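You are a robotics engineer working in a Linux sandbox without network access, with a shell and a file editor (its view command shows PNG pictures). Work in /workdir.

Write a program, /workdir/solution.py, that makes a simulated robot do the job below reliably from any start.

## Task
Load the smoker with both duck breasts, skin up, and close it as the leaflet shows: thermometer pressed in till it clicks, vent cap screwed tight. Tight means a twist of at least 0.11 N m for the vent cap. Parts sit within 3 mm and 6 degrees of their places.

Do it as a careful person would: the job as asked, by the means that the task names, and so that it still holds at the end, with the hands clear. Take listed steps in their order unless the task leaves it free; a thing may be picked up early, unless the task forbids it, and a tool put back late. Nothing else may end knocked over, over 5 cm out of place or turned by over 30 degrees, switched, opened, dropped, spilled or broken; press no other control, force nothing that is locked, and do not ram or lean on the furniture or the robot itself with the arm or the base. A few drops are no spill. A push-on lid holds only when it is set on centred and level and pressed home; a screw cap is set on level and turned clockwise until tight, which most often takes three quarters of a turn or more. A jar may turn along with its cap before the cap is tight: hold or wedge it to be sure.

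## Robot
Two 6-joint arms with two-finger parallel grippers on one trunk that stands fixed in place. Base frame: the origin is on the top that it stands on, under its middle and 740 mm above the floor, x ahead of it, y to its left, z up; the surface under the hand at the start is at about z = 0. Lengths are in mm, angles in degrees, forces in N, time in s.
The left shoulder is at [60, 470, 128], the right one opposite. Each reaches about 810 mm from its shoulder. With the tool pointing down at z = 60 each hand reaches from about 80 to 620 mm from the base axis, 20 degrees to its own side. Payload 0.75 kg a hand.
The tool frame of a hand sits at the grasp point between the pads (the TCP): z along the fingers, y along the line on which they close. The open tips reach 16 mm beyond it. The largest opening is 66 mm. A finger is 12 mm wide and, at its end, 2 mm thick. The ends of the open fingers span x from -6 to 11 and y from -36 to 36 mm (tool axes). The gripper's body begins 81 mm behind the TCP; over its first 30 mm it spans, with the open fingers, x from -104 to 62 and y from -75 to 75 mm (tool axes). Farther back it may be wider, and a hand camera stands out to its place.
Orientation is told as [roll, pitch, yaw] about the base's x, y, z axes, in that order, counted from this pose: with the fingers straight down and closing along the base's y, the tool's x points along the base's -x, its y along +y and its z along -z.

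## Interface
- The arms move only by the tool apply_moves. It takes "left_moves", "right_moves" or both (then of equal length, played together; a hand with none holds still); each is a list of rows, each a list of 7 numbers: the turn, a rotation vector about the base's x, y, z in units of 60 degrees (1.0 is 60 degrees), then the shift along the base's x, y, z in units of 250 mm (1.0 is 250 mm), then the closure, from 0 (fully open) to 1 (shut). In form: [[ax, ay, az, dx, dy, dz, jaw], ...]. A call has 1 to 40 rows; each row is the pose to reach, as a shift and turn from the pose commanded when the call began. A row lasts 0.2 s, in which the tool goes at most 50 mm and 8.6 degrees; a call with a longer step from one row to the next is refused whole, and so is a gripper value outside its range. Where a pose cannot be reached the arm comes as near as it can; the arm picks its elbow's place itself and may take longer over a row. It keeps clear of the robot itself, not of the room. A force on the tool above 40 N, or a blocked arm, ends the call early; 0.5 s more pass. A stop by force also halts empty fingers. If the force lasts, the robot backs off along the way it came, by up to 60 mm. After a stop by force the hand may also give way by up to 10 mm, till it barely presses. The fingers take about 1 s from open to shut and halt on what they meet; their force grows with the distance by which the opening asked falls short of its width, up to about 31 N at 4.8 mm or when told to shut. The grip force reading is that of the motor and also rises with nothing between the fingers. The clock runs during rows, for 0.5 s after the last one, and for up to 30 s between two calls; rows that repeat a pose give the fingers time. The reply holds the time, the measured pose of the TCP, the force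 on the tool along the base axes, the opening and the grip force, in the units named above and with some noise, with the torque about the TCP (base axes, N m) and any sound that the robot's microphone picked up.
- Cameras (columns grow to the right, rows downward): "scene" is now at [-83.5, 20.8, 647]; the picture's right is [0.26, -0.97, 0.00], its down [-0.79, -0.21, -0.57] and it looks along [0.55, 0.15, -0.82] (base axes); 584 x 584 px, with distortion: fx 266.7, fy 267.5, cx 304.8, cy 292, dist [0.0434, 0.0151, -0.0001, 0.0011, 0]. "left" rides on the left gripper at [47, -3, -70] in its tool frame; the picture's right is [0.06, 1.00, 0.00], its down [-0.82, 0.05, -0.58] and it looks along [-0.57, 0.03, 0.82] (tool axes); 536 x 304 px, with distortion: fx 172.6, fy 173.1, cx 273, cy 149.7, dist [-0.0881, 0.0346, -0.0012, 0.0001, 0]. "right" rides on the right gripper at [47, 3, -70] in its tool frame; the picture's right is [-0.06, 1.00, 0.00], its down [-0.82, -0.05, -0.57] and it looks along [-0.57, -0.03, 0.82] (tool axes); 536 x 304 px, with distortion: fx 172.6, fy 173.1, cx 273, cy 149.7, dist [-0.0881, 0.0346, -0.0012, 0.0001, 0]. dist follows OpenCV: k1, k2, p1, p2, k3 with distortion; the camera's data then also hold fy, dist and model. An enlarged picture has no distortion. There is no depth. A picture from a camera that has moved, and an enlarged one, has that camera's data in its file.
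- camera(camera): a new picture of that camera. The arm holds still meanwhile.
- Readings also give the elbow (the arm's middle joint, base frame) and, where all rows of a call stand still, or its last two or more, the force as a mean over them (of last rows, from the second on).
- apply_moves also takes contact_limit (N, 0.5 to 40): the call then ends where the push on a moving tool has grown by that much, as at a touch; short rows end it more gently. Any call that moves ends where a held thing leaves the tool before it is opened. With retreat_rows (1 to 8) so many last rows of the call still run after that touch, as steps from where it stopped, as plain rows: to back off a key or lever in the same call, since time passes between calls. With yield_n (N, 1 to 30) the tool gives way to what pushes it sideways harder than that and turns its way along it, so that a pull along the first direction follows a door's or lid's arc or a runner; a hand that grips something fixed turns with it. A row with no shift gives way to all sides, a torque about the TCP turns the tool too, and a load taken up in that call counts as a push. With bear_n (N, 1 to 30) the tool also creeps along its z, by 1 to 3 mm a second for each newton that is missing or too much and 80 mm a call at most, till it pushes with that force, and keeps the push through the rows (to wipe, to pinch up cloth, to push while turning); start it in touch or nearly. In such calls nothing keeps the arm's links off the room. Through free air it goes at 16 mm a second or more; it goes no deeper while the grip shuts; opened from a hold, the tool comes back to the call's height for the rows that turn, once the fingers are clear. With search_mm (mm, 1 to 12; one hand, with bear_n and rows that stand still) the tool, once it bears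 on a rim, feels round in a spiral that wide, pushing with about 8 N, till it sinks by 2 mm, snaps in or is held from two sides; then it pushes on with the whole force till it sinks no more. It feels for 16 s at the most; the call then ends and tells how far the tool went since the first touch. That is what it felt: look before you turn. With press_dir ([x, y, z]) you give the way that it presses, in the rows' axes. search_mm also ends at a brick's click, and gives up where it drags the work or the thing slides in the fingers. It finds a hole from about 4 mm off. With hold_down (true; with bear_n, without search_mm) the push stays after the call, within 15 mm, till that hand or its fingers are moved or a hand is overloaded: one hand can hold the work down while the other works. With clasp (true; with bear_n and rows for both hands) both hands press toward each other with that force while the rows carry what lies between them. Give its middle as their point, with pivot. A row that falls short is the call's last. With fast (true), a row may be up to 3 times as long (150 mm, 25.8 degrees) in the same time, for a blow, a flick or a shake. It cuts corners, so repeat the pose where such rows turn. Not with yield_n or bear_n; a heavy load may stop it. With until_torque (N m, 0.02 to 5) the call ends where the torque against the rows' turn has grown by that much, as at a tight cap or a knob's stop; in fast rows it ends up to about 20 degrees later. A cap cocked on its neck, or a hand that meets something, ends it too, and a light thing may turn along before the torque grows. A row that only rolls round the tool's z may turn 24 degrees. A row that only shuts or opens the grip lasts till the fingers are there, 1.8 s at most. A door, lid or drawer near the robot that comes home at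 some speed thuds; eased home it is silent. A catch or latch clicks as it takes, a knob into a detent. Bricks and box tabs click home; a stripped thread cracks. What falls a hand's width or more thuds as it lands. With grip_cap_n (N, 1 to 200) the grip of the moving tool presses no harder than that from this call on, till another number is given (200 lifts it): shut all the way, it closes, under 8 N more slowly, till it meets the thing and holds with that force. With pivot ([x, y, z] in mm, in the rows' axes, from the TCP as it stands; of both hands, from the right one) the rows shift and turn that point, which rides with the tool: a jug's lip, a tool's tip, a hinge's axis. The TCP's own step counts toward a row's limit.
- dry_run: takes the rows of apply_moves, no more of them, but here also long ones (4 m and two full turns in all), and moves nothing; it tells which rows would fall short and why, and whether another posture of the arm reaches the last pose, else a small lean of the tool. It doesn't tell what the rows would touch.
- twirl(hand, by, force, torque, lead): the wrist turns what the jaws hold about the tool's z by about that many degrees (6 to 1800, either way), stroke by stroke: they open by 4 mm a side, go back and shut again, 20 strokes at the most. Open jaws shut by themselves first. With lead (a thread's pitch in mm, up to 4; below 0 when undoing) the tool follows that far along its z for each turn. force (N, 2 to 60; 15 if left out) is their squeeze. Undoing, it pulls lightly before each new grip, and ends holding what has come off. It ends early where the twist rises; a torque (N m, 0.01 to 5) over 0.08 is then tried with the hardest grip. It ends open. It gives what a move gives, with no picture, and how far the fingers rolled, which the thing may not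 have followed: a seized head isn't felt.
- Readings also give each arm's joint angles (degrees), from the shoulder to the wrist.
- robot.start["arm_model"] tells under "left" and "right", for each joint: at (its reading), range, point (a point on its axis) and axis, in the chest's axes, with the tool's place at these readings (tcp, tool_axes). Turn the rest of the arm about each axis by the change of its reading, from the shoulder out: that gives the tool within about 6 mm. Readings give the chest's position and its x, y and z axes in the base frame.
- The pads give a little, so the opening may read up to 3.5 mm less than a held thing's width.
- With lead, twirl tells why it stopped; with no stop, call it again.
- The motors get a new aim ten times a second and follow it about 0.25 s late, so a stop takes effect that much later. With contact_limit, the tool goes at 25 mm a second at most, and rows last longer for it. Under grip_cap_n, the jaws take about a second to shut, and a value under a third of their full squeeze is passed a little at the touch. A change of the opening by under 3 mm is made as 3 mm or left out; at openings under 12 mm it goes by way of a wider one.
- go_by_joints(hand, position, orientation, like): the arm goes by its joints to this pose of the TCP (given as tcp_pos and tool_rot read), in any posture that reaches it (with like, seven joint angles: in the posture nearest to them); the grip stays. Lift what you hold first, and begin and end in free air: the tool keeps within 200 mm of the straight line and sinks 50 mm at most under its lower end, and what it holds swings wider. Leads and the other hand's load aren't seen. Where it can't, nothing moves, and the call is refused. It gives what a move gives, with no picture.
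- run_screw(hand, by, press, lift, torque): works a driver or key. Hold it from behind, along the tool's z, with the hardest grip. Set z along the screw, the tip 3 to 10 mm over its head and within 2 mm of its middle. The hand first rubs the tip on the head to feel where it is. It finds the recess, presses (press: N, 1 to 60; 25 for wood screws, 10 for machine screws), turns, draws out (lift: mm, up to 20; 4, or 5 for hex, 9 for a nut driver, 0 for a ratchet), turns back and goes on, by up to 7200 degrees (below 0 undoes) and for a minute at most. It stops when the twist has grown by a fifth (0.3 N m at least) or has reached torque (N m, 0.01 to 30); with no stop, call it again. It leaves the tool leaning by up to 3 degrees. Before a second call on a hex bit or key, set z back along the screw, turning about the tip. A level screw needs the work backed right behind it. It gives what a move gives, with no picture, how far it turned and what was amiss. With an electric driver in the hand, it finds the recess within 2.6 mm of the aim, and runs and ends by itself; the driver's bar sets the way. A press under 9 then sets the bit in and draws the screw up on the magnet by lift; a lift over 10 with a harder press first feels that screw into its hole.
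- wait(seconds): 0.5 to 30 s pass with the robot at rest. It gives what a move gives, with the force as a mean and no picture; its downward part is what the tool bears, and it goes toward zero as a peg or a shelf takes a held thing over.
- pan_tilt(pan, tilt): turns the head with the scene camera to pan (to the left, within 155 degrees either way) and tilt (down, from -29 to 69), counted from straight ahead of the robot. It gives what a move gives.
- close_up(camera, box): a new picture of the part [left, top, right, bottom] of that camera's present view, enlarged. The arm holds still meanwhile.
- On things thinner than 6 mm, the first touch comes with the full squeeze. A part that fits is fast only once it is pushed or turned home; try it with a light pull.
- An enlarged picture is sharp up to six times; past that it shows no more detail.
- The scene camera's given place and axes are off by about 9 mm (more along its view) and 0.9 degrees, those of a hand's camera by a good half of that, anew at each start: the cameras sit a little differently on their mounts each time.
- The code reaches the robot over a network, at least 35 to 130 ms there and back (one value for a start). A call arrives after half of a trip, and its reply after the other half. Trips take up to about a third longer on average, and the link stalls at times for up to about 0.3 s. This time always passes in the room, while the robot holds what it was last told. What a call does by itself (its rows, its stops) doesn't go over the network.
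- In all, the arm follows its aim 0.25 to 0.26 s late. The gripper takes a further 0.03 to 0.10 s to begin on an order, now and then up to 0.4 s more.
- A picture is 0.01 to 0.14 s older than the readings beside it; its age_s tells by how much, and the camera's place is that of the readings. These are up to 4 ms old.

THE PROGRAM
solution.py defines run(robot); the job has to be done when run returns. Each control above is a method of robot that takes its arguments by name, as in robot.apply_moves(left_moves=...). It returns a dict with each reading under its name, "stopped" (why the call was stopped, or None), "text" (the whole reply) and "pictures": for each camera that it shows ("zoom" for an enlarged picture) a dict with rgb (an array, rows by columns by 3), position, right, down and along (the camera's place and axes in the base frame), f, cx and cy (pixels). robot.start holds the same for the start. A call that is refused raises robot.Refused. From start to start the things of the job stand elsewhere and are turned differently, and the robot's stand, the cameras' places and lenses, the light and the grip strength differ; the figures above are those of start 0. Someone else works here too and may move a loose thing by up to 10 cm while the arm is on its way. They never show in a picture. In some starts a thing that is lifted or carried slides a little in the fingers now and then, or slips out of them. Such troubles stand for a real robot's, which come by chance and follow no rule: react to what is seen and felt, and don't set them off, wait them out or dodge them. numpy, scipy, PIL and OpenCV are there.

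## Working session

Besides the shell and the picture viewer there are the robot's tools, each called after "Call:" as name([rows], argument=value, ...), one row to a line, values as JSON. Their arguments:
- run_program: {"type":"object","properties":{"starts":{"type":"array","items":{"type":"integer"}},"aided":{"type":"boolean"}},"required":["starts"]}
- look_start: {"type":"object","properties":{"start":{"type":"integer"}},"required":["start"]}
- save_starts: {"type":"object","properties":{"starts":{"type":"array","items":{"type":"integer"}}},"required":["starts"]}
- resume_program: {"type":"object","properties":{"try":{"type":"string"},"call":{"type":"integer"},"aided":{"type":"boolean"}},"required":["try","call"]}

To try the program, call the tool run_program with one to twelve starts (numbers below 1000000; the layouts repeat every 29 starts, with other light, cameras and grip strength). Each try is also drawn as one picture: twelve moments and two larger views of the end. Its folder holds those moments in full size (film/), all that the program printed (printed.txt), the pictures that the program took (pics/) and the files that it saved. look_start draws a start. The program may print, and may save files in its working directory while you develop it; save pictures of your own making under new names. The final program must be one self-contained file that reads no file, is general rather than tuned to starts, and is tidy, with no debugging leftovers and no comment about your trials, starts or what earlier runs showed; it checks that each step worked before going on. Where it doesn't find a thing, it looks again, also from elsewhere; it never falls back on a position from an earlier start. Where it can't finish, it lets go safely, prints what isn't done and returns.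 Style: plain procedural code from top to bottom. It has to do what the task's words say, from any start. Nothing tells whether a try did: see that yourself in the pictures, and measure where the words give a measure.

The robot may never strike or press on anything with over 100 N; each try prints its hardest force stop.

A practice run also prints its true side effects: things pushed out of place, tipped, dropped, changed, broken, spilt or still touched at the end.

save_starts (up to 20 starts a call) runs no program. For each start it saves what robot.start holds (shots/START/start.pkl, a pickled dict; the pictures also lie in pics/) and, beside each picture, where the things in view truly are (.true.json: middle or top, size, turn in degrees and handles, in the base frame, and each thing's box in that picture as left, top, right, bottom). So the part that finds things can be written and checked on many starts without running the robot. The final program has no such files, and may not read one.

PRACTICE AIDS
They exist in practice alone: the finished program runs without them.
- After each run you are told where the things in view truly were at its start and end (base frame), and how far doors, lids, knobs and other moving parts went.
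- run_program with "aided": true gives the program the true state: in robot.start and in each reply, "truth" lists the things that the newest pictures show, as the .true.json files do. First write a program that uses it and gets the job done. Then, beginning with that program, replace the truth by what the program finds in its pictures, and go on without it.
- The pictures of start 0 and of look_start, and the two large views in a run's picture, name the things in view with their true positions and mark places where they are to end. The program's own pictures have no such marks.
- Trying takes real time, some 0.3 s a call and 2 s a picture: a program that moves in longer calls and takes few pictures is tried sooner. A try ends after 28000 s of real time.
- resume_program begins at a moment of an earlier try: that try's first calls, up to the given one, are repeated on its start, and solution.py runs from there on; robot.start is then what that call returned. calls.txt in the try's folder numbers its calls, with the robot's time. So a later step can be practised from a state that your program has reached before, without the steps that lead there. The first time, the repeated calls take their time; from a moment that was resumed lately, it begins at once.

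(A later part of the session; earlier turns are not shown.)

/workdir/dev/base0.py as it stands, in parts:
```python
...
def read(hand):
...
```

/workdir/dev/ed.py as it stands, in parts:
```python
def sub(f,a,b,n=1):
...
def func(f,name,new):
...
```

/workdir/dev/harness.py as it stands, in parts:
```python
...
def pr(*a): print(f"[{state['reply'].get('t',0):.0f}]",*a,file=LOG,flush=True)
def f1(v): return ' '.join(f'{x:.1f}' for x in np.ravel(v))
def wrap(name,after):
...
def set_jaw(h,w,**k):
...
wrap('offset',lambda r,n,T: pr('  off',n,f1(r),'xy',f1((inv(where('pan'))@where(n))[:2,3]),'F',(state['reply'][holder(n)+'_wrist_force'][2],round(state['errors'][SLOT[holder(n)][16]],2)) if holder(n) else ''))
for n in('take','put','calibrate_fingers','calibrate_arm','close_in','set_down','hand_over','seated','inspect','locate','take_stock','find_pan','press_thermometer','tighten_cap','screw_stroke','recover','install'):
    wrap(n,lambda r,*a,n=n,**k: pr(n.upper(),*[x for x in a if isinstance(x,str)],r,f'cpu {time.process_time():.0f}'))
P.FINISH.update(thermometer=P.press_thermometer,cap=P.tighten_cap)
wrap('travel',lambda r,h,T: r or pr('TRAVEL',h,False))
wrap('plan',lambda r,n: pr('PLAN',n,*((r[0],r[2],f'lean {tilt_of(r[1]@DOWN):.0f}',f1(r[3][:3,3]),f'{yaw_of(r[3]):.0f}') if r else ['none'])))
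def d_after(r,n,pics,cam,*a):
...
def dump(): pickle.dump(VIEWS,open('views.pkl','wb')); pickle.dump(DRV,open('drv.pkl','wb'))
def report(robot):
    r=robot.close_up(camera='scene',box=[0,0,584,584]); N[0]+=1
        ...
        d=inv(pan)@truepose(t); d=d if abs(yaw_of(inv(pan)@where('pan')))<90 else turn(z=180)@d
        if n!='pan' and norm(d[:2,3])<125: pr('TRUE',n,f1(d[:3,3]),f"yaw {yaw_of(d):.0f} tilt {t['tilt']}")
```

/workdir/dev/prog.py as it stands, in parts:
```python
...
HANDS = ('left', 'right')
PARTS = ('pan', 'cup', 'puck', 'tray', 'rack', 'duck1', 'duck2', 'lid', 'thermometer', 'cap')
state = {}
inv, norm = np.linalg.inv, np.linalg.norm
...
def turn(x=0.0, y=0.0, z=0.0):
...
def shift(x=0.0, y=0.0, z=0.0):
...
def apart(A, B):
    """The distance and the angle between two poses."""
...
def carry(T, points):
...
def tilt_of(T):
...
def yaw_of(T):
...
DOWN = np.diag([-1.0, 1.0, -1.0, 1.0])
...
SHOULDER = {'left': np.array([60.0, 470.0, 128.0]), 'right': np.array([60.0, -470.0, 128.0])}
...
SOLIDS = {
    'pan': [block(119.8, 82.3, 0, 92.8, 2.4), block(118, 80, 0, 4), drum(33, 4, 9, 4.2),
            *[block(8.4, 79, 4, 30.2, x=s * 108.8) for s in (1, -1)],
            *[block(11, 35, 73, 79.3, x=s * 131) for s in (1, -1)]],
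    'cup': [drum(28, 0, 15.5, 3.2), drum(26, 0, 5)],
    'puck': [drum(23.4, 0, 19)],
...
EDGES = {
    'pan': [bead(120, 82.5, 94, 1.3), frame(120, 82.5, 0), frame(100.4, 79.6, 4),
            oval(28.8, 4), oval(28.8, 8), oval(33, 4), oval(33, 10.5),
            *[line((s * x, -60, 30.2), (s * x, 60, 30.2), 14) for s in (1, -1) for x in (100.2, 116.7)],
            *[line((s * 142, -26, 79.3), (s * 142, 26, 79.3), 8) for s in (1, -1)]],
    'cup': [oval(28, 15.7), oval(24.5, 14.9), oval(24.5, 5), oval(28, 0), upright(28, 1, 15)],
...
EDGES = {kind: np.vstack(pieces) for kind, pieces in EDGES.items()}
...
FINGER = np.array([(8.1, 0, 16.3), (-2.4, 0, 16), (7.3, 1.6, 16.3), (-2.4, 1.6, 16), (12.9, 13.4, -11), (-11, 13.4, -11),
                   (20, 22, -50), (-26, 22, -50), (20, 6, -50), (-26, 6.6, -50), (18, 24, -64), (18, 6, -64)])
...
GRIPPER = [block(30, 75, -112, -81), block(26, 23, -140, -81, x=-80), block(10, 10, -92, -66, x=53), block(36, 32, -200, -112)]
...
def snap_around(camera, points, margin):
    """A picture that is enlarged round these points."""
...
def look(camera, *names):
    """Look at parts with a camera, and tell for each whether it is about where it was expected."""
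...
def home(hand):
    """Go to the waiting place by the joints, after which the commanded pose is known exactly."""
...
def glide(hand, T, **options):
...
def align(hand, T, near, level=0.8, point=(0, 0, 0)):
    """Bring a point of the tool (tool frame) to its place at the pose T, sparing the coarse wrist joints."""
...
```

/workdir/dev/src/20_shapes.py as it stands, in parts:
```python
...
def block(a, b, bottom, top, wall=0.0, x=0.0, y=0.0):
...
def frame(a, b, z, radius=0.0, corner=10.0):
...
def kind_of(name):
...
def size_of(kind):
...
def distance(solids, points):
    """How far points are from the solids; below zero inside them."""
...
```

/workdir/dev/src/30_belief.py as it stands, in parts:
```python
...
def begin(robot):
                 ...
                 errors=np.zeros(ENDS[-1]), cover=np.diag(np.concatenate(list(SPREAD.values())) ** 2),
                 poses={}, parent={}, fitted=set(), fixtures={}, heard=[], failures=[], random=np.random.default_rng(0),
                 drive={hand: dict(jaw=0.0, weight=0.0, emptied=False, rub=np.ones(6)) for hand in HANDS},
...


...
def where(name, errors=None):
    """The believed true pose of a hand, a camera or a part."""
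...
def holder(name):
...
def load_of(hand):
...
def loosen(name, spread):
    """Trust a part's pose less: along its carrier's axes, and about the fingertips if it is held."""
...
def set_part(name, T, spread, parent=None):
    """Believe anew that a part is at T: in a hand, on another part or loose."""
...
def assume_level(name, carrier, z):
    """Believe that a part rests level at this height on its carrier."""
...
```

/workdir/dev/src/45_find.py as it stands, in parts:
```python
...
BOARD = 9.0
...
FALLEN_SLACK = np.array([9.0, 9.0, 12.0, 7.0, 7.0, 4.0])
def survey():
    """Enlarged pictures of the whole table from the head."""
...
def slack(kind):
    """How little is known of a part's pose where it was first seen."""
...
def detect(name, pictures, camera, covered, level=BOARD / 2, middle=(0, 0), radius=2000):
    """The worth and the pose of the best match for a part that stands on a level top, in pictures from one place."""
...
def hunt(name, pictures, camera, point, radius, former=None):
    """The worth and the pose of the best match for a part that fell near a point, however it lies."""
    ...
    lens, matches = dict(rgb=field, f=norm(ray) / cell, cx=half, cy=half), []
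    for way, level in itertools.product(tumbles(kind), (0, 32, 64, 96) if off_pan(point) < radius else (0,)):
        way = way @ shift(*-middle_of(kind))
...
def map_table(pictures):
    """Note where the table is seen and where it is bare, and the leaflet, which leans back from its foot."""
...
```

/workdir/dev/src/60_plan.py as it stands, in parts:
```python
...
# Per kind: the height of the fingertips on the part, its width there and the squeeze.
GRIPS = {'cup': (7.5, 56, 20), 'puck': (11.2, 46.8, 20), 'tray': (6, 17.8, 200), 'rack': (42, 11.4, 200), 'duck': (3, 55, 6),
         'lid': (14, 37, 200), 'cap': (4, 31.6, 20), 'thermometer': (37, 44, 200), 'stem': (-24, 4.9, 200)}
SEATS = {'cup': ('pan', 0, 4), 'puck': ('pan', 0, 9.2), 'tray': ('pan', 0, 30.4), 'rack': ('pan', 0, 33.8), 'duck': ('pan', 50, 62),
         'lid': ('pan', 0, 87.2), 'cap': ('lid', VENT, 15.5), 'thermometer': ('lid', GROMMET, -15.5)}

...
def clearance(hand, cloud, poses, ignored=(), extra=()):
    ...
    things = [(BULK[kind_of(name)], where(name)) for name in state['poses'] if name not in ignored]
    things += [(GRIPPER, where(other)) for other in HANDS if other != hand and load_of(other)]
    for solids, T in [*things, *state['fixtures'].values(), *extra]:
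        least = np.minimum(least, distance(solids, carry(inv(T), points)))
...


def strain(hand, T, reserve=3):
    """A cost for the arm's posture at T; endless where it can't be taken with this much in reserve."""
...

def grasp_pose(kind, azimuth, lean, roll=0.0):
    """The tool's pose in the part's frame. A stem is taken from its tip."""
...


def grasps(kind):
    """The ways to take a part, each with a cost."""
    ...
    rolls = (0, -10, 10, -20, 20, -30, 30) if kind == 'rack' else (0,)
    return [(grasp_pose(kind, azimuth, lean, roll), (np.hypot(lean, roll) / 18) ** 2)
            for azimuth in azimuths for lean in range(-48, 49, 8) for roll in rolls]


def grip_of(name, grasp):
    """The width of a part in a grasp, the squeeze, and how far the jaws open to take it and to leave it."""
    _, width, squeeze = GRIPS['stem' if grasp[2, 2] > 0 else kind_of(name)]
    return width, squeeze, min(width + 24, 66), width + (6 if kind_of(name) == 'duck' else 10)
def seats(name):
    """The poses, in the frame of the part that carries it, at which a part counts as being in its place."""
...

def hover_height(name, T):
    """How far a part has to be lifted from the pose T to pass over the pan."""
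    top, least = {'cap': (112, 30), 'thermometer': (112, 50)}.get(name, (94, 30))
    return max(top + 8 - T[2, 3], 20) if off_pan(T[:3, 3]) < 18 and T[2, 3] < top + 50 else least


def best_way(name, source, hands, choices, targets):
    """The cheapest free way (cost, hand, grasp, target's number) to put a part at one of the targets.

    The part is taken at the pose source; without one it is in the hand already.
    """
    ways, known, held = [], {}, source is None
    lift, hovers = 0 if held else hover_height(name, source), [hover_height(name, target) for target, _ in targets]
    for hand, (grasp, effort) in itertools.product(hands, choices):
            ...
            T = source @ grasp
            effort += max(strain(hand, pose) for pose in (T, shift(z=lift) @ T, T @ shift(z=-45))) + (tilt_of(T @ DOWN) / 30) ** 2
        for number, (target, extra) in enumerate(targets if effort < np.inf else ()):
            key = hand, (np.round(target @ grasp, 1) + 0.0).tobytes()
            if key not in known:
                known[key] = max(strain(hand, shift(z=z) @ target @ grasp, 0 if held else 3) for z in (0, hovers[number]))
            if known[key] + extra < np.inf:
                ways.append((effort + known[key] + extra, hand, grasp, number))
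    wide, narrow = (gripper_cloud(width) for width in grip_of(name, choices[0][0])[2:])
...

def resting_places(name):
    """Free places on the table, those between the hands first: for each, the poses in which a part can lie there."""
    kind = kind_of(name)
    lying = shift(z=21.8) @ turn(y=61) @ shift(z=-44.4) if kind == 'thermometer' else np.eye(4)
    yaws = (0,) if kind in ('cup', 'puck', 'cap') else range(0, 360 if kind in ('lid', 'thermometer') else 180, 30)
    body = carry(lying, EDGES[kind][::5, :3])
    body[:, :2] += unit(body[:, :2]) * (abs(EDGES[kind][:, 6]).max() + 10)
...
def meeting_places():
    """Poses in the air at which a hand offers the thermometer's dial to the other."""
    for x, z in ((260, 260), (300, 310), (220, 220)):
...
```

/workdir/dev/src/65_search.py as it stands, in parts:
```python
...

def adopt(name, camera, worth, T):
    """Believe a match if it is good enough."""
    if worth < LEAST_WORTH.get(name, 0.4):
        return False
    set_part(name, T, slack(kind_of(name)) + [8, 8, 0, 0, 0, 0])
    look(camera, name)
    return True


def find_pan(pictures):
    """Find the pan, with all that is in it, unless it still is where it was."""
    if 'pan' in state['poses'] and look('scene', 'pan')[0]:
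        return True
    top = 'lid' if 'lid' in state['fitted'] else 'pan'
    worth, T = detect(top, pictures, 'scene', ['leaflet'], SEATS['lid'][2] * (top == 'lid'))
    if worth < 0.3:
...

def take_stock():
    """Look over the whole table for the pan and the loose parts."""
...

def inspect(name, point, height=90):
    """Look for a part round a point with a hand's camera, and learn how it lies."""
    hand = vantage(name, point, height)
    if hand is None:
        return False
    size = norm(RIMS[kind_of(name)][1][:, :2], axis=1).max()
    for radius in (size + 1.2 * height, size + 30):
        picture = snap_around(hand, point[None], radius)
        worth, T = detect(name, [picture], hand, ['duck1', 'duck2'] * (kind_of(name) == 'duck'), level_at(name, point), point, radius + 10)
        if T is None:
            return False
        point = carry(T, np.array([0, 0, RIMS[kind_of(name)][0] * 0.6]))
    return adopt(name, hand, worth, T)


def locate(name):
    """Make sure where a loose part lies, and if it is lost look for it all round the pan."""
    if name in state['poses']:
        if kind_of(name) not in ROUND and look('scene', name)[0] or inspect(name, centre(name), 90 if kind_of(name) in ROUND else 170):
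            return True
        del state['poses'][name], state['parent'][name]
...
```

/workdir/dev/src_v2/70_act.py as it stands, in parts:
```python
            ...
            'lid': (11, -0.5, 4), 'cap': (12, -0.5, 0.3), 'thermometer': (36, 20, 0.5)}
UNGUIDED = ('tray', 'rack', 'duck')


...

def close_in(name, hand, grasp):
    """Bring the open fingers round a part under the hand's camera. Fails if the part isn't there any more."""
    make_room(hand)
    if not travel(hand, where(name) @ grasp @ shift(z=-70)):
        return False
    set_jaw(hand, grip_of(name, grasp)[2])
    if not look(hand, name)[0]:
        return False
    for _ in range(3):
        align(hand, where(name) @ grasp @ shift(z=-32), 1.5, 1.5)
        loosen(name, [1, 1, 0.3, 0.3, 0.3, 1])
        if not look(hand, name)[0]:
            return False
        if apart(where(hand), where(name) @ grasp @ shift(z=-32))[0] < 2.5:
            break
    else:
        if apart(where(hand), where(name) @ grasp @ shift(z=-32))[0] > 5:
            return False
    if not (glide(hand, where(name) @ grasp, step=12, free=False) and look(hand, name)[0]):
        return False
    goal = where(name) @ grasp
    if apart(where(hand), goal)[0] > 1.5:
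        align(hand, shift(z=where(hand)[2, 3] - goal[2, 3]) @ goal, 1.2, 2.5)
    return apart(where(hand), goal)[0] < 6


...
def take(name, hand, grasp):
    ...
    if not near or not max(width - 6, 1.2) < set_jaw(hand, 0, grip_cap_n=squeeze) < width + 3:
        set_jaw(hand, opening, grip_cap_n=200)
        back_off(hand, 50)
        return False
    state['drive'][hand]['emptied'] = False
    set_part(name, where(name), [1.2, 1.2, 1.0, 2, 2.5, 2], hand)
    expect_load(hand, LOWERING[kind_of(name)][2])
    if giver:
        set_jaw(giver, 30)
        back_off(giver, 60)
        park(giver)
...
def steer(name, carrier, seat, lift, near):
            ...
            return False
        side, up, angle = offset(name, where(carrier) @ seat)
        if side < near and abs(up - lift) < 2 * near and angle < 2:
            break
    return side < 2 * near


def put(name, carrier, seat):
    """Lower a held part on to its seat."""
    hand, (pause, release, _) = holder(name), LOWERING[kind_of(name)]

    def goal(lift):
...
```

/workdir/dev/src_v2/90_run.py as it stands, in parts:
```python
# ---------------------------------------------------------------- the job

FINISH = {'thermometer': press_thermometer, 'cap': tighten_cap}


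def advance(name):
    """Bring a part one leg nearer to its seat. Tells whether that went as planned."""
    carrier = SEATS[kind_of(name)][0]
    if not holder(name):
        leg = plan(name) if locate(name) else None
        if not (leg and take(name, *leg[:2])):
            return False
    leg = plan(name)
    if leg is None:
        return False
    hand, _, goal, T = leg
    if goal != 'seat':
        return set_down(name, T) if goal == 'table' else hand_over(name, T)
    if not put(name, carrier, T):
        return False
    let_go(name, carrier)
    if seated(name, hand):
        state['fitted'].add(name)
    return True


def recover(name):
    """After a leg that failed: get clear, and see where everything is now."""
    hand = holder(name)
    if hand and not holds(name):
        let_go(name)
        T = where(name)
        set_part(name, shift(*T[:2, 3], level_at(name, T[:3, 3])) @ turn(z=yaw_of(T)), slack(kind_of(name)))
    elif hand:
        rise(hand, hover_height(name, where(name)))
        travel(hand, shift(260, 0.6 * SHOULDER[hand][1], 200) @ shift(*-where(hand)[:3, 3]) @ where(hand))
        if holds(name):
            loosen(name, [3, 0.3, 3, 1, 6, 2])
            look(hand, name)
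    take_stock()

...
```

```bash
cd /workdir/dev; python - <<'E'
from ed import *
sub('45_find.py',"(0, 32, 64, 96) if off_pan(point) < radius else (0,)","(0, 32, 64, 96) if off_pan(point) < radius else (0, 32)")
sub('30_belief.py',"fitted=set(), fixtures={}, heard=[], failures=[],","fitted=set(), fallen=set(), fixtures={}, heard=[], failures=[], before=None,")
sub('30_belief.py',"                 poses={}, parent={}, fitted=set(), fallen=set(), fixtures={}, heard=[], failures=[], before=None, random=np.random.default_rng(0),\n",
 "                 poses={}, parent={}, fitted=set(), fallen=set(), fixtures={}, heard=[], failures=[], before=None,\n                 random=np.random.default_rng(0),\n")
# ---- planning
sub('60_plan.py',"""'rack': (42, 11.4, 200), 'duck': (3, 55, 6),
         'lid': (14, 37, 200), 'cap': (4, 31.6, 20), 'thermometer': (37, 44, 200), 'stem': (-24, 4.9, 200)}""","""'rack': (36, 11.4, 200), 'duck': (3, 55, 6),
         'lid': (14, 37, 200), 'cap': (4, 31.6, 20), 'thermometer': (37, 44, 200)}
GRIPS_FROM_BELOW = {'cup': (10, 56, 20), 'cap': (11, 31.6, 20), 'thermometer': (24, 4.9, 200)}""")
sub('60_plan.py',"'lid': ('pan', 0, 87.2)","'lid': ('pan', 0, 87.5)")
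sub('60_plan.py',"""    things += [(GRIPPER, where(other)) for other in HANDS if other != hand and load_of(other)]
""","""    for other in HANDS:
        if other != hand and load_of(other):
            jaws = [block(12, 6, -60, 16, y=side * (state['reply'][other + '_width'] / 2 + 6)) for side in (1, -1)]
            things.append((GRIPPER + jaws, where(other)))
""")
func('60_plan.py','grasp_pose','''
def grasp_pose(kind, azimuth, lean, roll=0.0, from_below=False):
    """The tool's pose in the part's frame. The rack's round handle goes deep between the pads."""
    T = turn(z=azimuth) @ turn(x=roll) @ turn(y=lean) @ DOWN @ shift(0 if kind == 'cap' else -2, 0, -1 if kind == 'rack' else -10)
    tips = -GRIPS_FROM_BELOW[kind][0] if from_below else GRIPS[kind][0]
    height = tips + 15.3 if kind == 'rack' else tips - carry(T, FINGER[:2])[:, 2].min()
    return turn(x=180 * from_below) @ shift(z=height) @ T
''')
sub('60_plan.py',"def grasps(kind):","def grasps(kind, from_below=False):")
sub('60_plan.py',"grasp_pose(kind, azimuth, lean, roll), (np","grasp_pose(kind, azimuth, lean, roll, from_below), (np")
sub('60_plan.py',"GRIPS['stem' if grasp[2, 2] > 0 else kind_of(name)]","(GRIPS_FROM_BELOW if grasp[2, 2] > 0 and name in GRIPS_FROM_BELOW else GRIPS)[kind_of(name)]")
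func('60_plan.py','off_pan','''
def off_pan(points):
    """How far the nearest of some points is from the pan, as seen from above."""
    return distance([block(120, 82.5, -1e4, 1e4)], carry(inv(where('pan')), np.atleast_2d(points))).min()
''')
func('60_plan.py','hover_height','''
def hover_height(name, T):
    """How far a part has to be lifted from the pose T to pass over the pan."""
    top, least = {'cap': (112, 30), 'thermometer': (112, 50)}.get(name, (94, 30))
    points = np.vstack([carry(T, EDGES[kind_of(name)][::4, :3]), T[:3, 3]])
    lowest = points[:, 2].min()
    return max(top + 8 - lowest, 20) if off_pan(points) < 3 and lowest < top + 50 else least


def blame(hand, T):
    """A cost for a pose of a hand that is like one at which it has failed."""
    return sum(6 for other, pose in state['failures'] if other == hand and (np.array(apart(pose, T)) < [25, 20]).all())
''')
sub('60_plan.py',"""            effort += max(strain(hand, pose) for pose in (T, shift(z=lift) @ T, T @ shift(z=-45))) + (tilt_of(T @ DOWN) / 30) ** 2
""","""            effort += max(strain(hand, pose) for pose in (T, shift(z=lift) @ T, T @ shift(z=-45)))
            effort += (tilt_of(T @ DOWN) / 30) ** 2 + blame(hand, T)
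""")
sub('60_plan.py',"""0 if held else 3) for z in (0, hovers[number]))
""","""0 if held else 3) for z in (0, hovers[number]))
                known[key] += blame(hand, target @ grasp)
""")
func('60_plan.py','plan','''
def plan(name, aside=False):
    """The next leg of a part's way: (hand, grasp, goal, pose). The goal is its 'seat', the 'table' or the other 'hand'."""
    kind, giver, targets = kind_of(name), holder(name), seat_targets(name)
    inverted = kind in GRIPS_FROM_BELOW and (state['poses'][name][2, 2] > 0 if giver else tilt_of(where(name)) > 125)
    meeting = inverted and not aside
    source, hands = (None, [giver]) if giver else (where(name), HANDS)
    choices = [(inv(state['poses'][name]), 0)] if giver else grasps(kind, inverted)
    cost, hand, grasp, number = (np.inf,) * 4 if inverted or aside else best_way(name, source, hands, choices, targets)
    best = cost, (hand, grasp, 'seat', seats(name)[number]) if cost < np.inf else None
    for count, poses in enumerate(meeting_places() if meeting else resting_places(name, inverted)):
        if best[0] < 12 + 4 * count or count > 40:
            break
        stops = []
        for T in poses:
            takers = [HANDS[int(T[1, 2] < 0)]] if meeting else HANDS
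            onward = 0 if aside else best_way(name, T, takers, grasps(kind), targets)[0]
            stops += [(T @ turn(z=spin), onward + 6) for spin in range(0, 360, 15 if kind in ROUND else 360) if onward < np.inf]
        cost, hand, grasp, number = best_way(name, source, hands, choices, stops)
        if cost < best[0]:
            best = cost, (hand, grasp, 'hand' if meeting else 'table', stops[number][0])
    return best[1]
''')
sub('60_plan.py',"def resting_places(name):","def resting_places(name, inverted):")
sub('60_plan.py',"""else np.eye(4)
    yaws = (0,)""","""else np.eye(4)
    lying = shift(z=EDGES[kind][:, 2].max()) @ turn(x=180) if inverted else lying
    yaws = (0,)""")
sub('60_plan.py',"a hand offers the thermometer's dial to the other","a hand offers a part's top to the other")
# ---- searching
func('65_search.py','adopt','''
def adopt(name, camera, worth, T):
    """Believe a match if it is good enough."""
    if worth < LEAST_WORTH.get(name, 0.4):
        return False
    if name == 'puck' and T[2, 2] < 0:
        T = T @ shift(*2 * middle_of(name)) @ turn(x=180)
    set_part(name, T, FALLEN_SLACK if name in state['fallen'] else slack(kind_of(name)) + [8, 8, 0, 0, 0, 0])
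    look(camera, name)
    return True


def best_match(matches):
    return max(matches, key=lambda match: match[0])
''')
func('65_search.py','take_stock','''
def take_stock(suspect=None):
    """Look over the whole table for the pan, for the suspect part and for those that aren't where they were."""
    for hand in HANDS:
        park(hand)
    pictures = survey()
    if not find_pan(pictures):
        return False
    if 'leaflet' not in state['fixtures']:
        map_table(pictures)
    loose = [name for name in SEARCH_ORDER if name not in state['fitted'] and not holder(name)]
    lost = [name for name in loose if name == suspect or name not in state['poses'] or look('scene', name)[0] is False]
    last = {name: (where(name), centre(name)) for name in lost if name in state['poses']}
    for name in last:
        del state['poses'][name], state['parent'][name]
    for name in lost:
        matches = [detect(name, pictures, 'scene', [*state['poses'], 'leaflet'])]
        if name == suspect and name in last and matches[0][0] < 0.58:
            state['fallen'].add(name)
            matches.append(hunt(name, pictures, 'scene', last[name][1], 150, state['before']))
            middle = where('pan')[:3, 3]
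            matches.append(detect(name, pictures, 'scene', ['duck1', 'duck2'], level_at(name, middle), middle, 200))
        if not adopt(name, 'scene', *best_match(matches)) and name in last:
            set_part(name, last[name][0], slack(kind_of(name)))
    if 'holder' not in state['fixtures'] and 'thermometer' in state['poses']:
        worth, T = detect('holder', pictures, 'scene', [*state['poses'], 'leaflet'], BOARD)
        state['fixtures']['holder'] = SOLIDS['holder'], shift(*(T if worth > 0.5 else where('thermometer'))[:2, 3], BOARD)
    return True
''')
func('65_search.py','inspect','''
def inspect(name, point, height=90):
    """Look for a part round a point with a hand's camera, and learn how it lies."""
    kind, hand = kind_of(name), vantage(name, point, height)
    if hand is None:
        return False
    if name in state['fallen'] and name in state['poses'] and kind not in ROUND and look(hand, name)[0]:
        return True
    for margin in (1.2 * height, 30):
        pictures, radius = [snap_around(hand, point[None], size_of(kind) + margin)], size_of(kind) + margin + 10
        matches = [detect(name, pictures, hand, ['duck1', 'duck2'] * (kind == 'duck'), level_at(name, point), point, radius)]
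        if name in state['fallen'] and kind in ROUND:
            matches.append(hunt(name, pictures, hand, point, min(margin, 70)))
        worth, T = best_match(matches)
        if T is None:
            return False
        point = carry(T, middle_of(kind))
    return adopt(name, hand, worth, T)
''')
sub('65_search.py',"""        if kind_of(name) not in ROUND and look('scene', name)[0] or inspect(name, centre(name), 90 if kind_of(name) in ROUND else 170):
""","""        plain = kind_of(name) not in ROUND and name not in state['fallen']
        if plain and look('scene', name)[0] or inspect(name, centre(name), 90 if kind_of(name) in ROUND else 150):
""")
sub('65_search.py',"""def locate(name):
""","""def locate(name):
""")
# ---- acting
sub('70_act.py',"UNGUIDED = ('tray', 'rack', 'duck')\n","""# Per kind: how far it may seem to be off its seat, sideways, upward and by angle.
LIMITS = {'cup': (3.5, 3, 5), 'puck': (4, 5, 7), 'tray': (2.3, 2.8, 4), 'rack': (2.3, 2.8, 4), 'duck': (2.3, 4, 4.5),
          'lid': (3, 2.2, 3), 'cap': (2.5, 3, 5), 'thermometer': (2.5, 23.5, 10)}
UNGUIDED = ('tray', 'rack', 'duck')
""")
func('70_act.py','close_in','''
def close_in(name, hand, grasp):
    """Bring the open fingers round a part under the hand's camera. Fails if the part isn't there any more."""
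    make_room(hand)
    if not travel(hand, where(name) @ grasp @ shift(z=-70)):
        return False
    set_jaw(hand, grip_of(name, grasp)[2])
    if not (look(hand, name)[0] or holder(name) and look('scene', name)[0]):
        return False
    for _ in range(3):
        align(hand, where(name) @ grasp @ shift(z=-32), 1.5, 1.5)
        loosen(name, [1, 1, 0.3, 0.3, 0.3, 1])
        if look(hand, name)[0] is False:
            return False
        miss = apart(where(hand), where(name) @ grasp @ shift(z=-32))[0]
        if miss < 2.5:
            break
    if miss > 5 or not glide(hand, where(name) @ grasp, step=12, free=False):
        return False
    look(hand, name)
    goal = where(name) @ grasp
    if apart(where(hand), goal)[0] > 1.5:
        align(hand, shift(z=where(hand)[2, 3] - goal[2, 3]) @ goal, 1.2, 2.5)
    return apart(where(hand), goal)[0] < 6
''')
sub('70_act.py',"""        set_jaw(hand, opening, grip_cap_n=200)
        back_off(hand, 50)
        return False
    state['drive'][hand]['emptied'] = False
""","""        state['failures'].append((hand, where(name) @ grasp))
        set_jaw(hand, opening, grip_cap_n=200)
        back_off(hand, 50)
        return False
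    state['drive'][hand]['emptied'] = False
    state['fallen'].discard(name)
""")
sub('70_act.py',"""        set_jaw(giver, 30)
""","""        set_jaw(giver, state['reply'][giver + '_width'] + 24, grip_cap_n=200)
""")
sub('70_act.py',"""            side, up, angle = offset(name, where(carrier) @ seat)
            if side < 2.5 and up < release + 3.5:
                return True
            if side > 3.5:
""","""            side, up, _ = offset(name, where(carrier) @ seat)
            if (np.array([side, up]) < LIMITS[name][:2]).all():
                return True
            if side > 3.5:
""")
func('70_act.py','seated','''
def in_place(name, excess=0.0):
    """Look at a part from the head, and tell whether it is within its limits; None if it is out of sight."""
    kind = kind_of(name)
    carrier, _, z = SEATS[kind]
    seen = look('scene', carrier, name)[1]
    if kind in UNGUIDED and abs(misfit(name)[1]) < 4.5 and tilt_of(where(name)) < 6:
        assume_level(name, carrier, z)
        loosen(name, [1.5, 1.5, 0, 0, 0, 1])
        look('scene', carrier, name)
    within = (np.array(misfit(name)) < np.array(LIMITS[kind]) + excess).all() and misfit(name)[1] > -6
    return seen if within else False


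def seated(name, hand):
    """Look at a part that was put in, first with this hand's camera, and tell whether it sits in its place."""
    set_jaw(hand, 66)
    near = look(hand, SEATS[kind_of(name)][0], name)[1]
    park(hand)
    far = in_place(name)
    return bool(far or near and (np.array(misfit(name)) < LIMITS[kind_of(name)]).all())
''')
open('src/90_run.py','w').write('''# ---------------------------------------------------------------- the job

FINISH = {'thermometer': press_thermometer, 'cap': tighten_cap}
RESTING_ON = {'tray': ('duck2', 'duck1', 'rack'), 'rack': ('duck2', 'duck1'), 'duck1': (), 'duck2': ()}


def advance(name, aside=False):
    """Bring a part one leg nearer to its seat, or lay it aside. Tells whether that went as planned."""
    carrier = SEATS[kind_of(name)][0]
    if not holder(name):
        leg = plan(name, aside) if locate(name) else None
        if not (leg and take(name, *leg[:2])):
            return False
    leg = plan(name, aside) or plan(name, True)
    if leg is None:
        return False
    hand, grasp, goal, T = leg
    if not {'seat': put, 'table': set_down, 'hand': hand_over}[goal](name, T):
        if holds(name):
            state['failures'].append((hand, (where(carrier) @ T if goal == 'seat' else T) @ grasp))
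        return False
    if goal == 'seat':
        let_go(name, carrier)
        if name == 'thermometer':
            set_part(name, where(name) @ shift(z=-6), [1.5, 1.5, 4, 2, 2, 1], carrier)
        if seated(name, hand):
            state['fitted'].add(name)
        else:
            state['fallen'].add(name)
    return True


def recover(name):
    """After a leg that failed: get clear, and see where everything is now."""
    hand = holder(name)
    if hand and not holds(name):
        let_go(name)
        state['fallen'].add(name)
        T = where(name)
        set_part(name, shift(*T[:2, 3], level_at(name, T[:3, 3])) @ turn(z=yaw_of(T)), FALLEN_SLACK)
    elif hand:
        rise(hand, hover_height(name, where(name)))
        travel(hand, shift(260, 0.6 * SHOULDER[hand][1], 200) @ shift(*-where(hand)[:3, 3]) @ where(hand))
        if holds(name):
            loosen(name, [3, 0.3, 3, 1, 6, 2])
            look(hand, name)
    take_stock(name)


def install(name):
    for hand in HANDS:
        park(hand)
    state['before'], state['failures'] = survey(), []
    for _ in range(12):
        if name not in state['fitted']:
            if not advance(name):
                recover(name)
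        elif name not in FINISH or FINISH[name]():
            return True
        else:
            take_stock()
            if in_place(name, 2) is False:
                state['fitted'].discard(name)
                recover(name)
    return False


def lay_aside(name):
    state['fitted'].discard(name)
    for _ in range(4):
        if advance(name, aside=True):
            return True
        recover(name)
    return False


def mend_contents():
    """Take back a part in the open pan that has shifted, and take out what lies on it. Gives the parts to put in again."""
    for name, above in RESTING_ON.items():
        if name in state['fitted'] and 'lid' not in state['fitted']:
            loosen(name, [2, 2, 0, 0, 0, 1])
            if in_place(name, 0.6) is False and in_place(name, 0.6) is False and misfit(name)[0] > 2.9:
                removed = [other for other in above if other in state['fitted'] and lay_aside(other)]
                state['fitted'].discard(name)
                return [name, *reversed(removed)]
    return []


def prepare():
    """Get to know the cameras, the arms and the table."""
    for hand in HANDS:
        home(hand)
    if not (all(calibrate_fingers(hand) or calibrate_fingers(hand) for hand in HANDS) and (take_stock() or take_stock())):
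        return False
    for hand in HANDS:
        make_room(hand)
        if not (calibrate_arm(hand) or take_stock() and calibrate_arm(hand)):
            return False
    return True


def clear_hands():
    """Lay down whatever is still held, and take both hands away."""
    for hand in HANDS:
        for name in load_of(hand):
            if not lay_aside(name) and holder(name):
                let_go(name)
        park(hand)


def run(robot):
    begin(robot)
    todo = list(PARTS[1:])
    try:
        for _ in range(20 if prepare() else 0):
            if not (todo and install(todo[0])):
                break
            todo = mend_contents() + todo[1:]
    except robot.Refused as refusal:
        print('A call was refused:', refusal)
    clear_hands()
    print('Not done: ' + ', '.join(todo) if todo else 'The smoker is loaded and closed.')
''')
sub('70_act.py','''def put(name, carrier, seat):
    """Lower a held part on to its seat."""
    hand, (pause, release, _) = holder(name), LOWERING[kind_of(name)]
''','''def put(name, seat):
    """Lower a held part on to its seat."""
    hand, carrier, (pause, release, _) = holder(name), SEATS[kind_of(name)][0], LOWERING[kind_of(name)]
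''')
E
sed -i "s/'recover','install'):/'recover','install','in_place','lay_aside'):/; s/wrap('plan',lambda r,n: /wrap('plan',lambda r,n,*a: /" harness.py
cat >> harness.py <<'E'
wrap('hunt',lambda r,n,pics,cam,*a: pr('  hunt',n,cam,f"#{pics[0].get('no')} {r[0]:.2f}",*([f1(r[1][:3,3]),f'yaw {yaw_of(r[1]):.0f} tilt {tilt_of(r[1]):.0f}'] if r[1] is not None else [])))
wrap('mend_contents',lambda r: r and pr('MEND',r,False))
E
cat > exp12.py <<'E'
from harness import *
import harness,traceback
def run(robot):
    if type(robot).__name__!='Mock':
        wrap('seated',lambda r,*a: report(robot,a[0])); wrap('recover',lambda r,*a: report(robot,a[0],1e4))
    try: P.run(robot); report(robot)
    except Exception: pr(traceback.format_exc())
    pr('END',sorted(state['fitted']),f'cpu {time.process_time():.0f}'); dump()
E
python - <<'E'
s=open('/workdir/dev/harness.py').read()
s=s.replace("def report(robot):","def report(robot,only=None,far=125):").replace("if n!='pan' and norm(d[:2,3])<125: pr('TRUE',n,f1(d[:3,3]),f\"yaw {yaw_of(d):.0f} tilt {t['tilt']}\")",
"""if n!='pan' and norm(d[:2,3])<far and (only is None or kind_of(only)==kind_of(n)): pr('TRUE',n,f1(d[:3,3]),f"yaw {yaw_of(d):.0f} tilt {t['tilt']}",'| believed',*([f1((inv(where('pan'))@where(only or n))[:3,3]),f'tilt {tilt_of(where(only or n)):.0f}'] if (only or n) in state['poses'] else []))""")
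open('/workdir/dev/harness.py','w').write(s)
E
./build.sh; (python mock.py exp12 0 2 3 4 5 7 15 > /tmp/m1.txt 2>&1 &) ; python mock2.py exp12 6 17 21 22 25 28 2>&1 | cut -c1-400; sleep 20; cut -c1-400 /tmp/m1.txt
```

```text
Not done: rack, duck1, duck2, lid, thermometer, cap
== 6 326s 521c cpu 13 cup:l0 puc:l0 tra:l0 rac:l0 [TAKE rack left] [RECOVER rack None] rac:l10 [TAKE rack left] [RECOVER rack None] rac:l21 [TAKE rack left] [RECOVER rack None] rac:l21 [TAKE rack left] [RECOVER rack None] rac:l24 [TAKE rack left] [RECOVER rack None] rac:l24 [TAKE rack left] [RECOVER rack None] rac:l25 [TAKE rack left] [RECOVER rack None] rac:l25 [TAKE rack left] [RECOVER rack None
Not done: rack, duck1, duck2, lid, thermometer, cap
== 17 324s 521c cpu 13 cup:l0 puc:l0 tra:l0 rac:l0 [TAKE rack left] [RECOVER rack None] rac:l21 [TAKE rack left] [RECOVER rack None] rac:l21 [TAKE rack left] [RECOVER rack None] rac:l24 [TAKE rack left] [RECOVER rack None] rac:l13 [TAKE rack left] [RECOVER rack None] rac:l25 [TAKE rack left] [RECOVER rack None] rac:l19 [TAKE rack left] [RECOVER rack None] rac:l30 [TAKE rack left] [RECOVER rack Non
Not done: rack, duck1, duck2, lid, thermometer, cap
== 21 320s 521c cpu 19 cup:l0 puc:l0 tra:l0 rac:l0 [TAKE rack left] [RECOVER rack None] rac:l21 [TAKE rack left] [RECOVER rack None] rac:l21 [TAKE rack left] [RECOVER rack None] rac:l24 [TAKE rack left] [RECOVER rack None] rac:l24 [TAKE rack left] [RECOVER rack None] rac:l21 [TAKE rack left] [RECOVER rack None] rac:l25 [TAKE rack left] [RECOVER rack None] rac:l25 [TAKE rack left] [RECOVER rack Non
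Not done: rack, duck1, duck2, lid, thermometer, cap
== 22 302s 517c cpu 13 cup:l0 puc:l0 tra:l0 rac:l0 [TAKE rack left] [RECOVER rack None] rac:l21 [TAKE rack left] [RECOVER rack None] rac:l21 [TAKE rack left] [RECOVER rack None] rac:l24 [TAKE rack left] [RECOVER rack None] rac:l21 [TAKE rack left] [RECOVER rack None] rac:l25 [TAKE rack left] [RECOVER rack None] rac:l25 [TAKE rack left] [RECOVER rack None] rac:l25 [TAKE rack left] [RECOVER rack Non
Not done: rack, duck1, duck2, lid, thermometer, cap
== 25 321s 521c cpu 22 cup:l0 puc:l0 tra:l0 rac:l0 [TAKE rack left] [RECOVER rack None] rac:l21 [TAKE rack left] [RECOVER rack None] rac:l21 [TAKE rack left] [RECOVER rack None] rac:l13 [TAKE rack left] [RECOVER rack None] rac:l24 [TAKE rack left] [RECOVER rack None] rac:l25 [TAKE rack left] [RECOVER rack None] rac:l24 [TAKE rack left] [RECOVER rack None] rac:l25 [TAKE rack left] [RECOVER rack Non
Not done: rack, duck1, duck2, lid, thermometer, cap
== 28 344s 545c cpu 18 cup:l0 >140,60 cup:r0 puc:l16 tra:l16 rac:l19 [TAKE rack left] [RECOVER rack None] rac:l19 [TAKE rack left] [RECOVER rack None] rac:l19 [TAKE rack left] [RECOVER rack None] rac:l30 [TAKE rack left] [RECOVER rack None] rac:l30 [TAKE rack left] [RECOVER rack None] rac:l30 [TAKE rack left] [RECOVER rack None] rac:l33 [TAKE rack left] [RECOVER rack None] rac:l24 [TAKE rack left]
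Not done: rack, duck1, duck2, lid, thermometer, cap
== 0 326s 589c cpu 19 cup:l0 puc:l0 tra:l0 rac:l0 [TAKE rack left] [RECOVER rack None] rac:l10 [TAKE rack left] [RECOVER rack None] rac:l21 [TAKE rack left] [RECOVER rack None] rac:l21 [TAKE rack left] [RECOVER rack None] rac:l24 [TAKE rack left] [RECOVER rack None] rac:l24 [TAKE rack left] [RECOVER rack None] rac:l25 [TAKE rack left] [RECOVER rack None] rac:l25 [TAKE rack left] [RECOVER rack None
Not done: rack, duck1, duck2, lid, thermometer, cap
== 2 310s 519c cpu 15 cup:l0 puc:l0 tra:l0 rac:l0 [TAKE rack left] [RECOVER rack None] rac:l21 [TAKE rack left] [RECOVER rack None] rac:l21 [TAKE rack left] [RECOVER rack None] rac:l24 [TAKE rack left] [RECOVER rack None] rac:l24 [TAKE rack left] [RECOVER rack None] rac:l25 [TAKE rack left] [RECOVER rack None] rac:l21 [TAKE rack left] [RECOVER rack None] rac:l25 [TAKE rack left] [RECOVER rack None
Not done: rack, duck1, duck2, lid, thermometer, cap
== 3 328s 589c cpu 14 cup:l0 puc:l0 tra:l0 rac:l0 [TAKE rack left] [RECOVER rack None] rac:l10 [TAKE rack left] [RECOVER rack None] rac:l21 [TAKE rack left] [RECOVER rack None] rac:l21 [TAKE rack left] [RECOVER rack None] rac:l24 [TAKE rack left] [RECOVER rack None] rac:l25 [TAKE rack left] [RECOVER rack None] rac:l24 [TAKE rack left] [RECOVER rack None] rac:l25 [TAKE rack left] [RECOVER rack None
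Not done: rack, duck1, duck2, lid, thermometer, cap
== 4 311s 519c cpu 14 cup:l0 puc:l0 tra:l0 rac:l0 [TAKE rack left] [RECOVER rack None] rac:l21 [TAKE rack left] [RECOVER rack None] rac:l21 [TAKE rack left] [RECOVER rack None] rac:l24 [TAKE rack left] [RECOVER rack None] rac:l25 [TAKE rack left] [RECOVER rack None] rac:l20 [TAKE rack left] [RECOVER rack None] rac:l21 [TAKE rack left] [RECOVER rack None] rac:l33 [TAKE rack left] [RECOVER rack None
Not done: rack, duck1, duck2, lid, thermometer, cap
== 5 349s 545c cpu 18 cup:l0 >140,60 cup:r0 puc:l24 tra:l24 rac:l26 [TAKE rack left] [RECOVER rack None] rac:l26 [TAKE rack left] [RECOVER rack None] rac:l26 [TAKE rack left] [RECOVER rack None] rac:l34 [TAKE rack left] [RECOVER rack None] rac:l33 [TAKE rack left] [RECOVER rack None] rac:l33 [TAKE rack left] [RECOVER rack None] rac:l33 [TAKE rack left] [RECOVER rack None] rac:l33 [TAKE rack left] 
Not done: rack, duck1, duck2, lid, thermometer, cap
== 7 313s 519c cpu 15 cup:l0 puc:l0 tra:l0 rac:l0 [TAKE rack left] [RECOVER rack None] rac:l21 [TAKE rack left] [RECOVER rack None] rac:l21 [TAKE rack left] [RECOVER rack None] rac:l24 [TAKE rack left] [RECOVER rack None] rac:l21 [TAKE rack left] [RECOVER rack None] rac:l25 [TAKE rack left] [RECOVER rack None] rac:l25 [TAKE rack left] [RECOVER rack None] rac:l24 [TAKE rack left] [RECOVER rack None
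Not done: rack, duck1, duck2, lid, thermometer, cap
== 15 318s 589c cpu 12 cup:l0 puc:l0 tra:l0 rac:l0 [TAKE rack left] [RECOVER rack None] rac:l0 [TAKE rack left] [RECOVER rack None] rac:l21 [TAKE rack left] [RECOVER rack None] rac:l21 [TAKE rack left] [RECOVER rack None] rac:l24 [TAKE rack left] [RECOVER rack None] rac:l21 [TAKE rack left] [RECOVER rack None] rac:l24 [TAKE rack left] [RECOVER rack None] rac:l25 [TAKE rack left] [RECOVER rack None
```

```bash
cd /workdir/dev; wc -l src/*.py; cat build.sh; cat ../solution.py; cat mock.py
```

```text
   94 src/10_base.py
  167 src/20_shapes.py
  146 src/30_belief.py
  193 src/40_fit.py
  234 src/45_find.py
  136 src/50_move.py
  243 src/60_plan.py
  137 src/65_search.py
  206 src/70_act.py
   92 src/80_close.py
  122 src/90_run.py
 1770 total
#!/bin/bash
cd /workdir/dev; cat src/*.py > prog.py
import sys; sys.path.insert(0,'/workdir/dev')
from exp12 import run
# kinematic stand-in for the robot: catches exceptions and planning failures. python mock.py MODULE layout...
import sys,os,importlib
os.makedirs('/tmp/mock_start99',exist_ok=True); os.chdir('/tmp/mock_start99'); sys.path.insert(0,'/workdir/dev')
from off import *
from scipy.spatial.transform import Rotation as Ro
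class Mock:
    class Refused(Exception): pass
    def __init__(s,k):
        s.start=pickle.load(open(f'/workdir/shots/{k}/start.pkl','rb')); s.truth=json.load(open(f'/workdir/shots/{k}/pics/000_scene.true.json'))['things']
        s.T={h:read_pose(s.start,h) for h in HANDS}; s.jaw={h:0 for h in HANDS}; s.t=0; s.n=0
    def reply(s):
        r=dict(t=s.t,stopped=None,text='heard: click',truth=s.truth); s.n+=1
        for h in HANDS:
            q=joints(h,s.T[h]); d=state['drive'][h]
            T=links(h,q-lag(h,q,d['sense']))[2] if 'sense' in d else s.T[h]
            w=66*(1-s.jaw[h]); tip=carry(where(h),np.array([2,0,12.]))
            for n in state['poses']:
                k=kind_of(n)
                if k in GRIPS and (holder(n)==h or distance(SOLIDS[k],carry(inv(where(n)),tip[None]))[0]<(22 if k=='cup' else 2)): w=max(w,grip_of(n,inv(where(n))@where(h))[0]-1)
            if s.jaw[h]==1 and 'thermometer' in state['fitted'] and 'cap' not in state['poses'].keys()&state['fitted'] and not load_of(h) and w<50: w=w
            r.update({h+'_tcp_pos':T[:3,3].tolist(),h+'_tool_rot':Ro.from_matrix((T@DOWN)[:3,:3]).as_euler('xyz',degrees=True).tolist(),h+'_width':w,h+'_gripper_force':0,h+'_wrist_force':[0,0,0],h+'_moment':[0,0,.35*(q[5]>60)]})
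        return r
    def apply_moves(s,**k):
        for h in HANDS:
            rows=k.get(h+'_moves')
            if not rows: continue
            assert len(rows)<=40; T0=s.T[h]
            for r in rows:
                T=turn(*np.array(r[:3])*60)@shift(*-T0[:3,3])@T0; T[:3,3]=T0[:3,3]+np.array(r[3:6])*250
                d,a=apart(T,s.T[h]); assert d<50.01 and a<8.61,(d,a); assert 0<=r[6]<=1
                q=joints(h,T)
                if apart(links(h,q)[2],T)[0]>1 or abs(q[5])>179 or q[4]>129 or q[1]>73: print('  OUT OF REACH',h,q,T[:3,3])
                s.T[h]=T; s.jaw[h]=r[6]; s.t+=.2
        s.t+=.6; return s.reply()
    def go_by_joints(s,hand,position,orientation): s.T[hand]=shift(*position)@DOWN; return s.reply()
    def wait(s,seconds): s.t+=seconds; return s.reply()
    def close_up(s,camera,box):
        r=s.reply(); p=dict(s.start['pictures'][camera])
        if camera!='scene':
            C=read_pose(r,camera)@state['mount'][camera]; p.update(position=C[:3,3],right=C[:3,0],down=C[:3,1],along=C[:3,2])
        r['pictures']={'zoom':p}; return r
P.measure=lambda *a,**k: True
P.measure_fingers=lambda *a,**k: True
POSE={}
def det(n,pics,cam,covered,level=4.5,middle=(0,0),radius=2000):
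    if n in state['poses']: return .7,where(n)
    return (.7,POSE[n]) if n in POSE else (0,None)
P.detect=det
_sp=P.set_part
def sp(n,T,*a): POSE[n]=T; _sp(n,T,*a)
P.set_part=sp
M=importlib.import_module(sys.argv[1])
import harness
P.measure=lambda *a,**k: True
for k in sys.argv[2:]:
    R=Mock(int(k)); t=time.time(); harness.LOG.seek(0); harness.LOG.truncate(); POSE.clear()
    for n,x in truths(R.truth).items():
        POSE[n]=truepose(x) if not 30<x['tilt']<170 else shift(*x['centre'])@turn(z=x['yaw'])@turn(x=x['tilt'])@shift(z=-25)
    POSE.setdefault('cup',shift(470,380,9)); POSE.setdefault('puck',shift(381,404,9))
    M.run(R); L=open('log.txt').read(); P_=[l.split('] ')[1].split() for l in L.split('\n') if '] ' in l]
    out=[]
    for w in P_:
        if w and w[0]=='PLAN': last=w
        if w and w[0]=='TAKE': out.append(f"{w[1][:3]}:{last[2][0]}{last[5] if len(last)>5 else ''}")
        if w and w[0] in('SET_DOWN','HAND_OVER'): out.append('>'+','.join(x[:-2] for x in last[6:8]))
        if w and ('False' in w or 'None' in w or 'none' in w) and w[0] not in('SCREW_STROKE',) and not w[0].startswith('see'): out.append('['+' '.join(w[:3])+']')
    print('==',k,f'{R.t:.0f}s {R.n}c cpu {time.time()-t:.0f}',' '.join(out)[:420],flush=True)
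    if 'Traceback' in L: print(L[L.index('Traceback'):][-900:])
```

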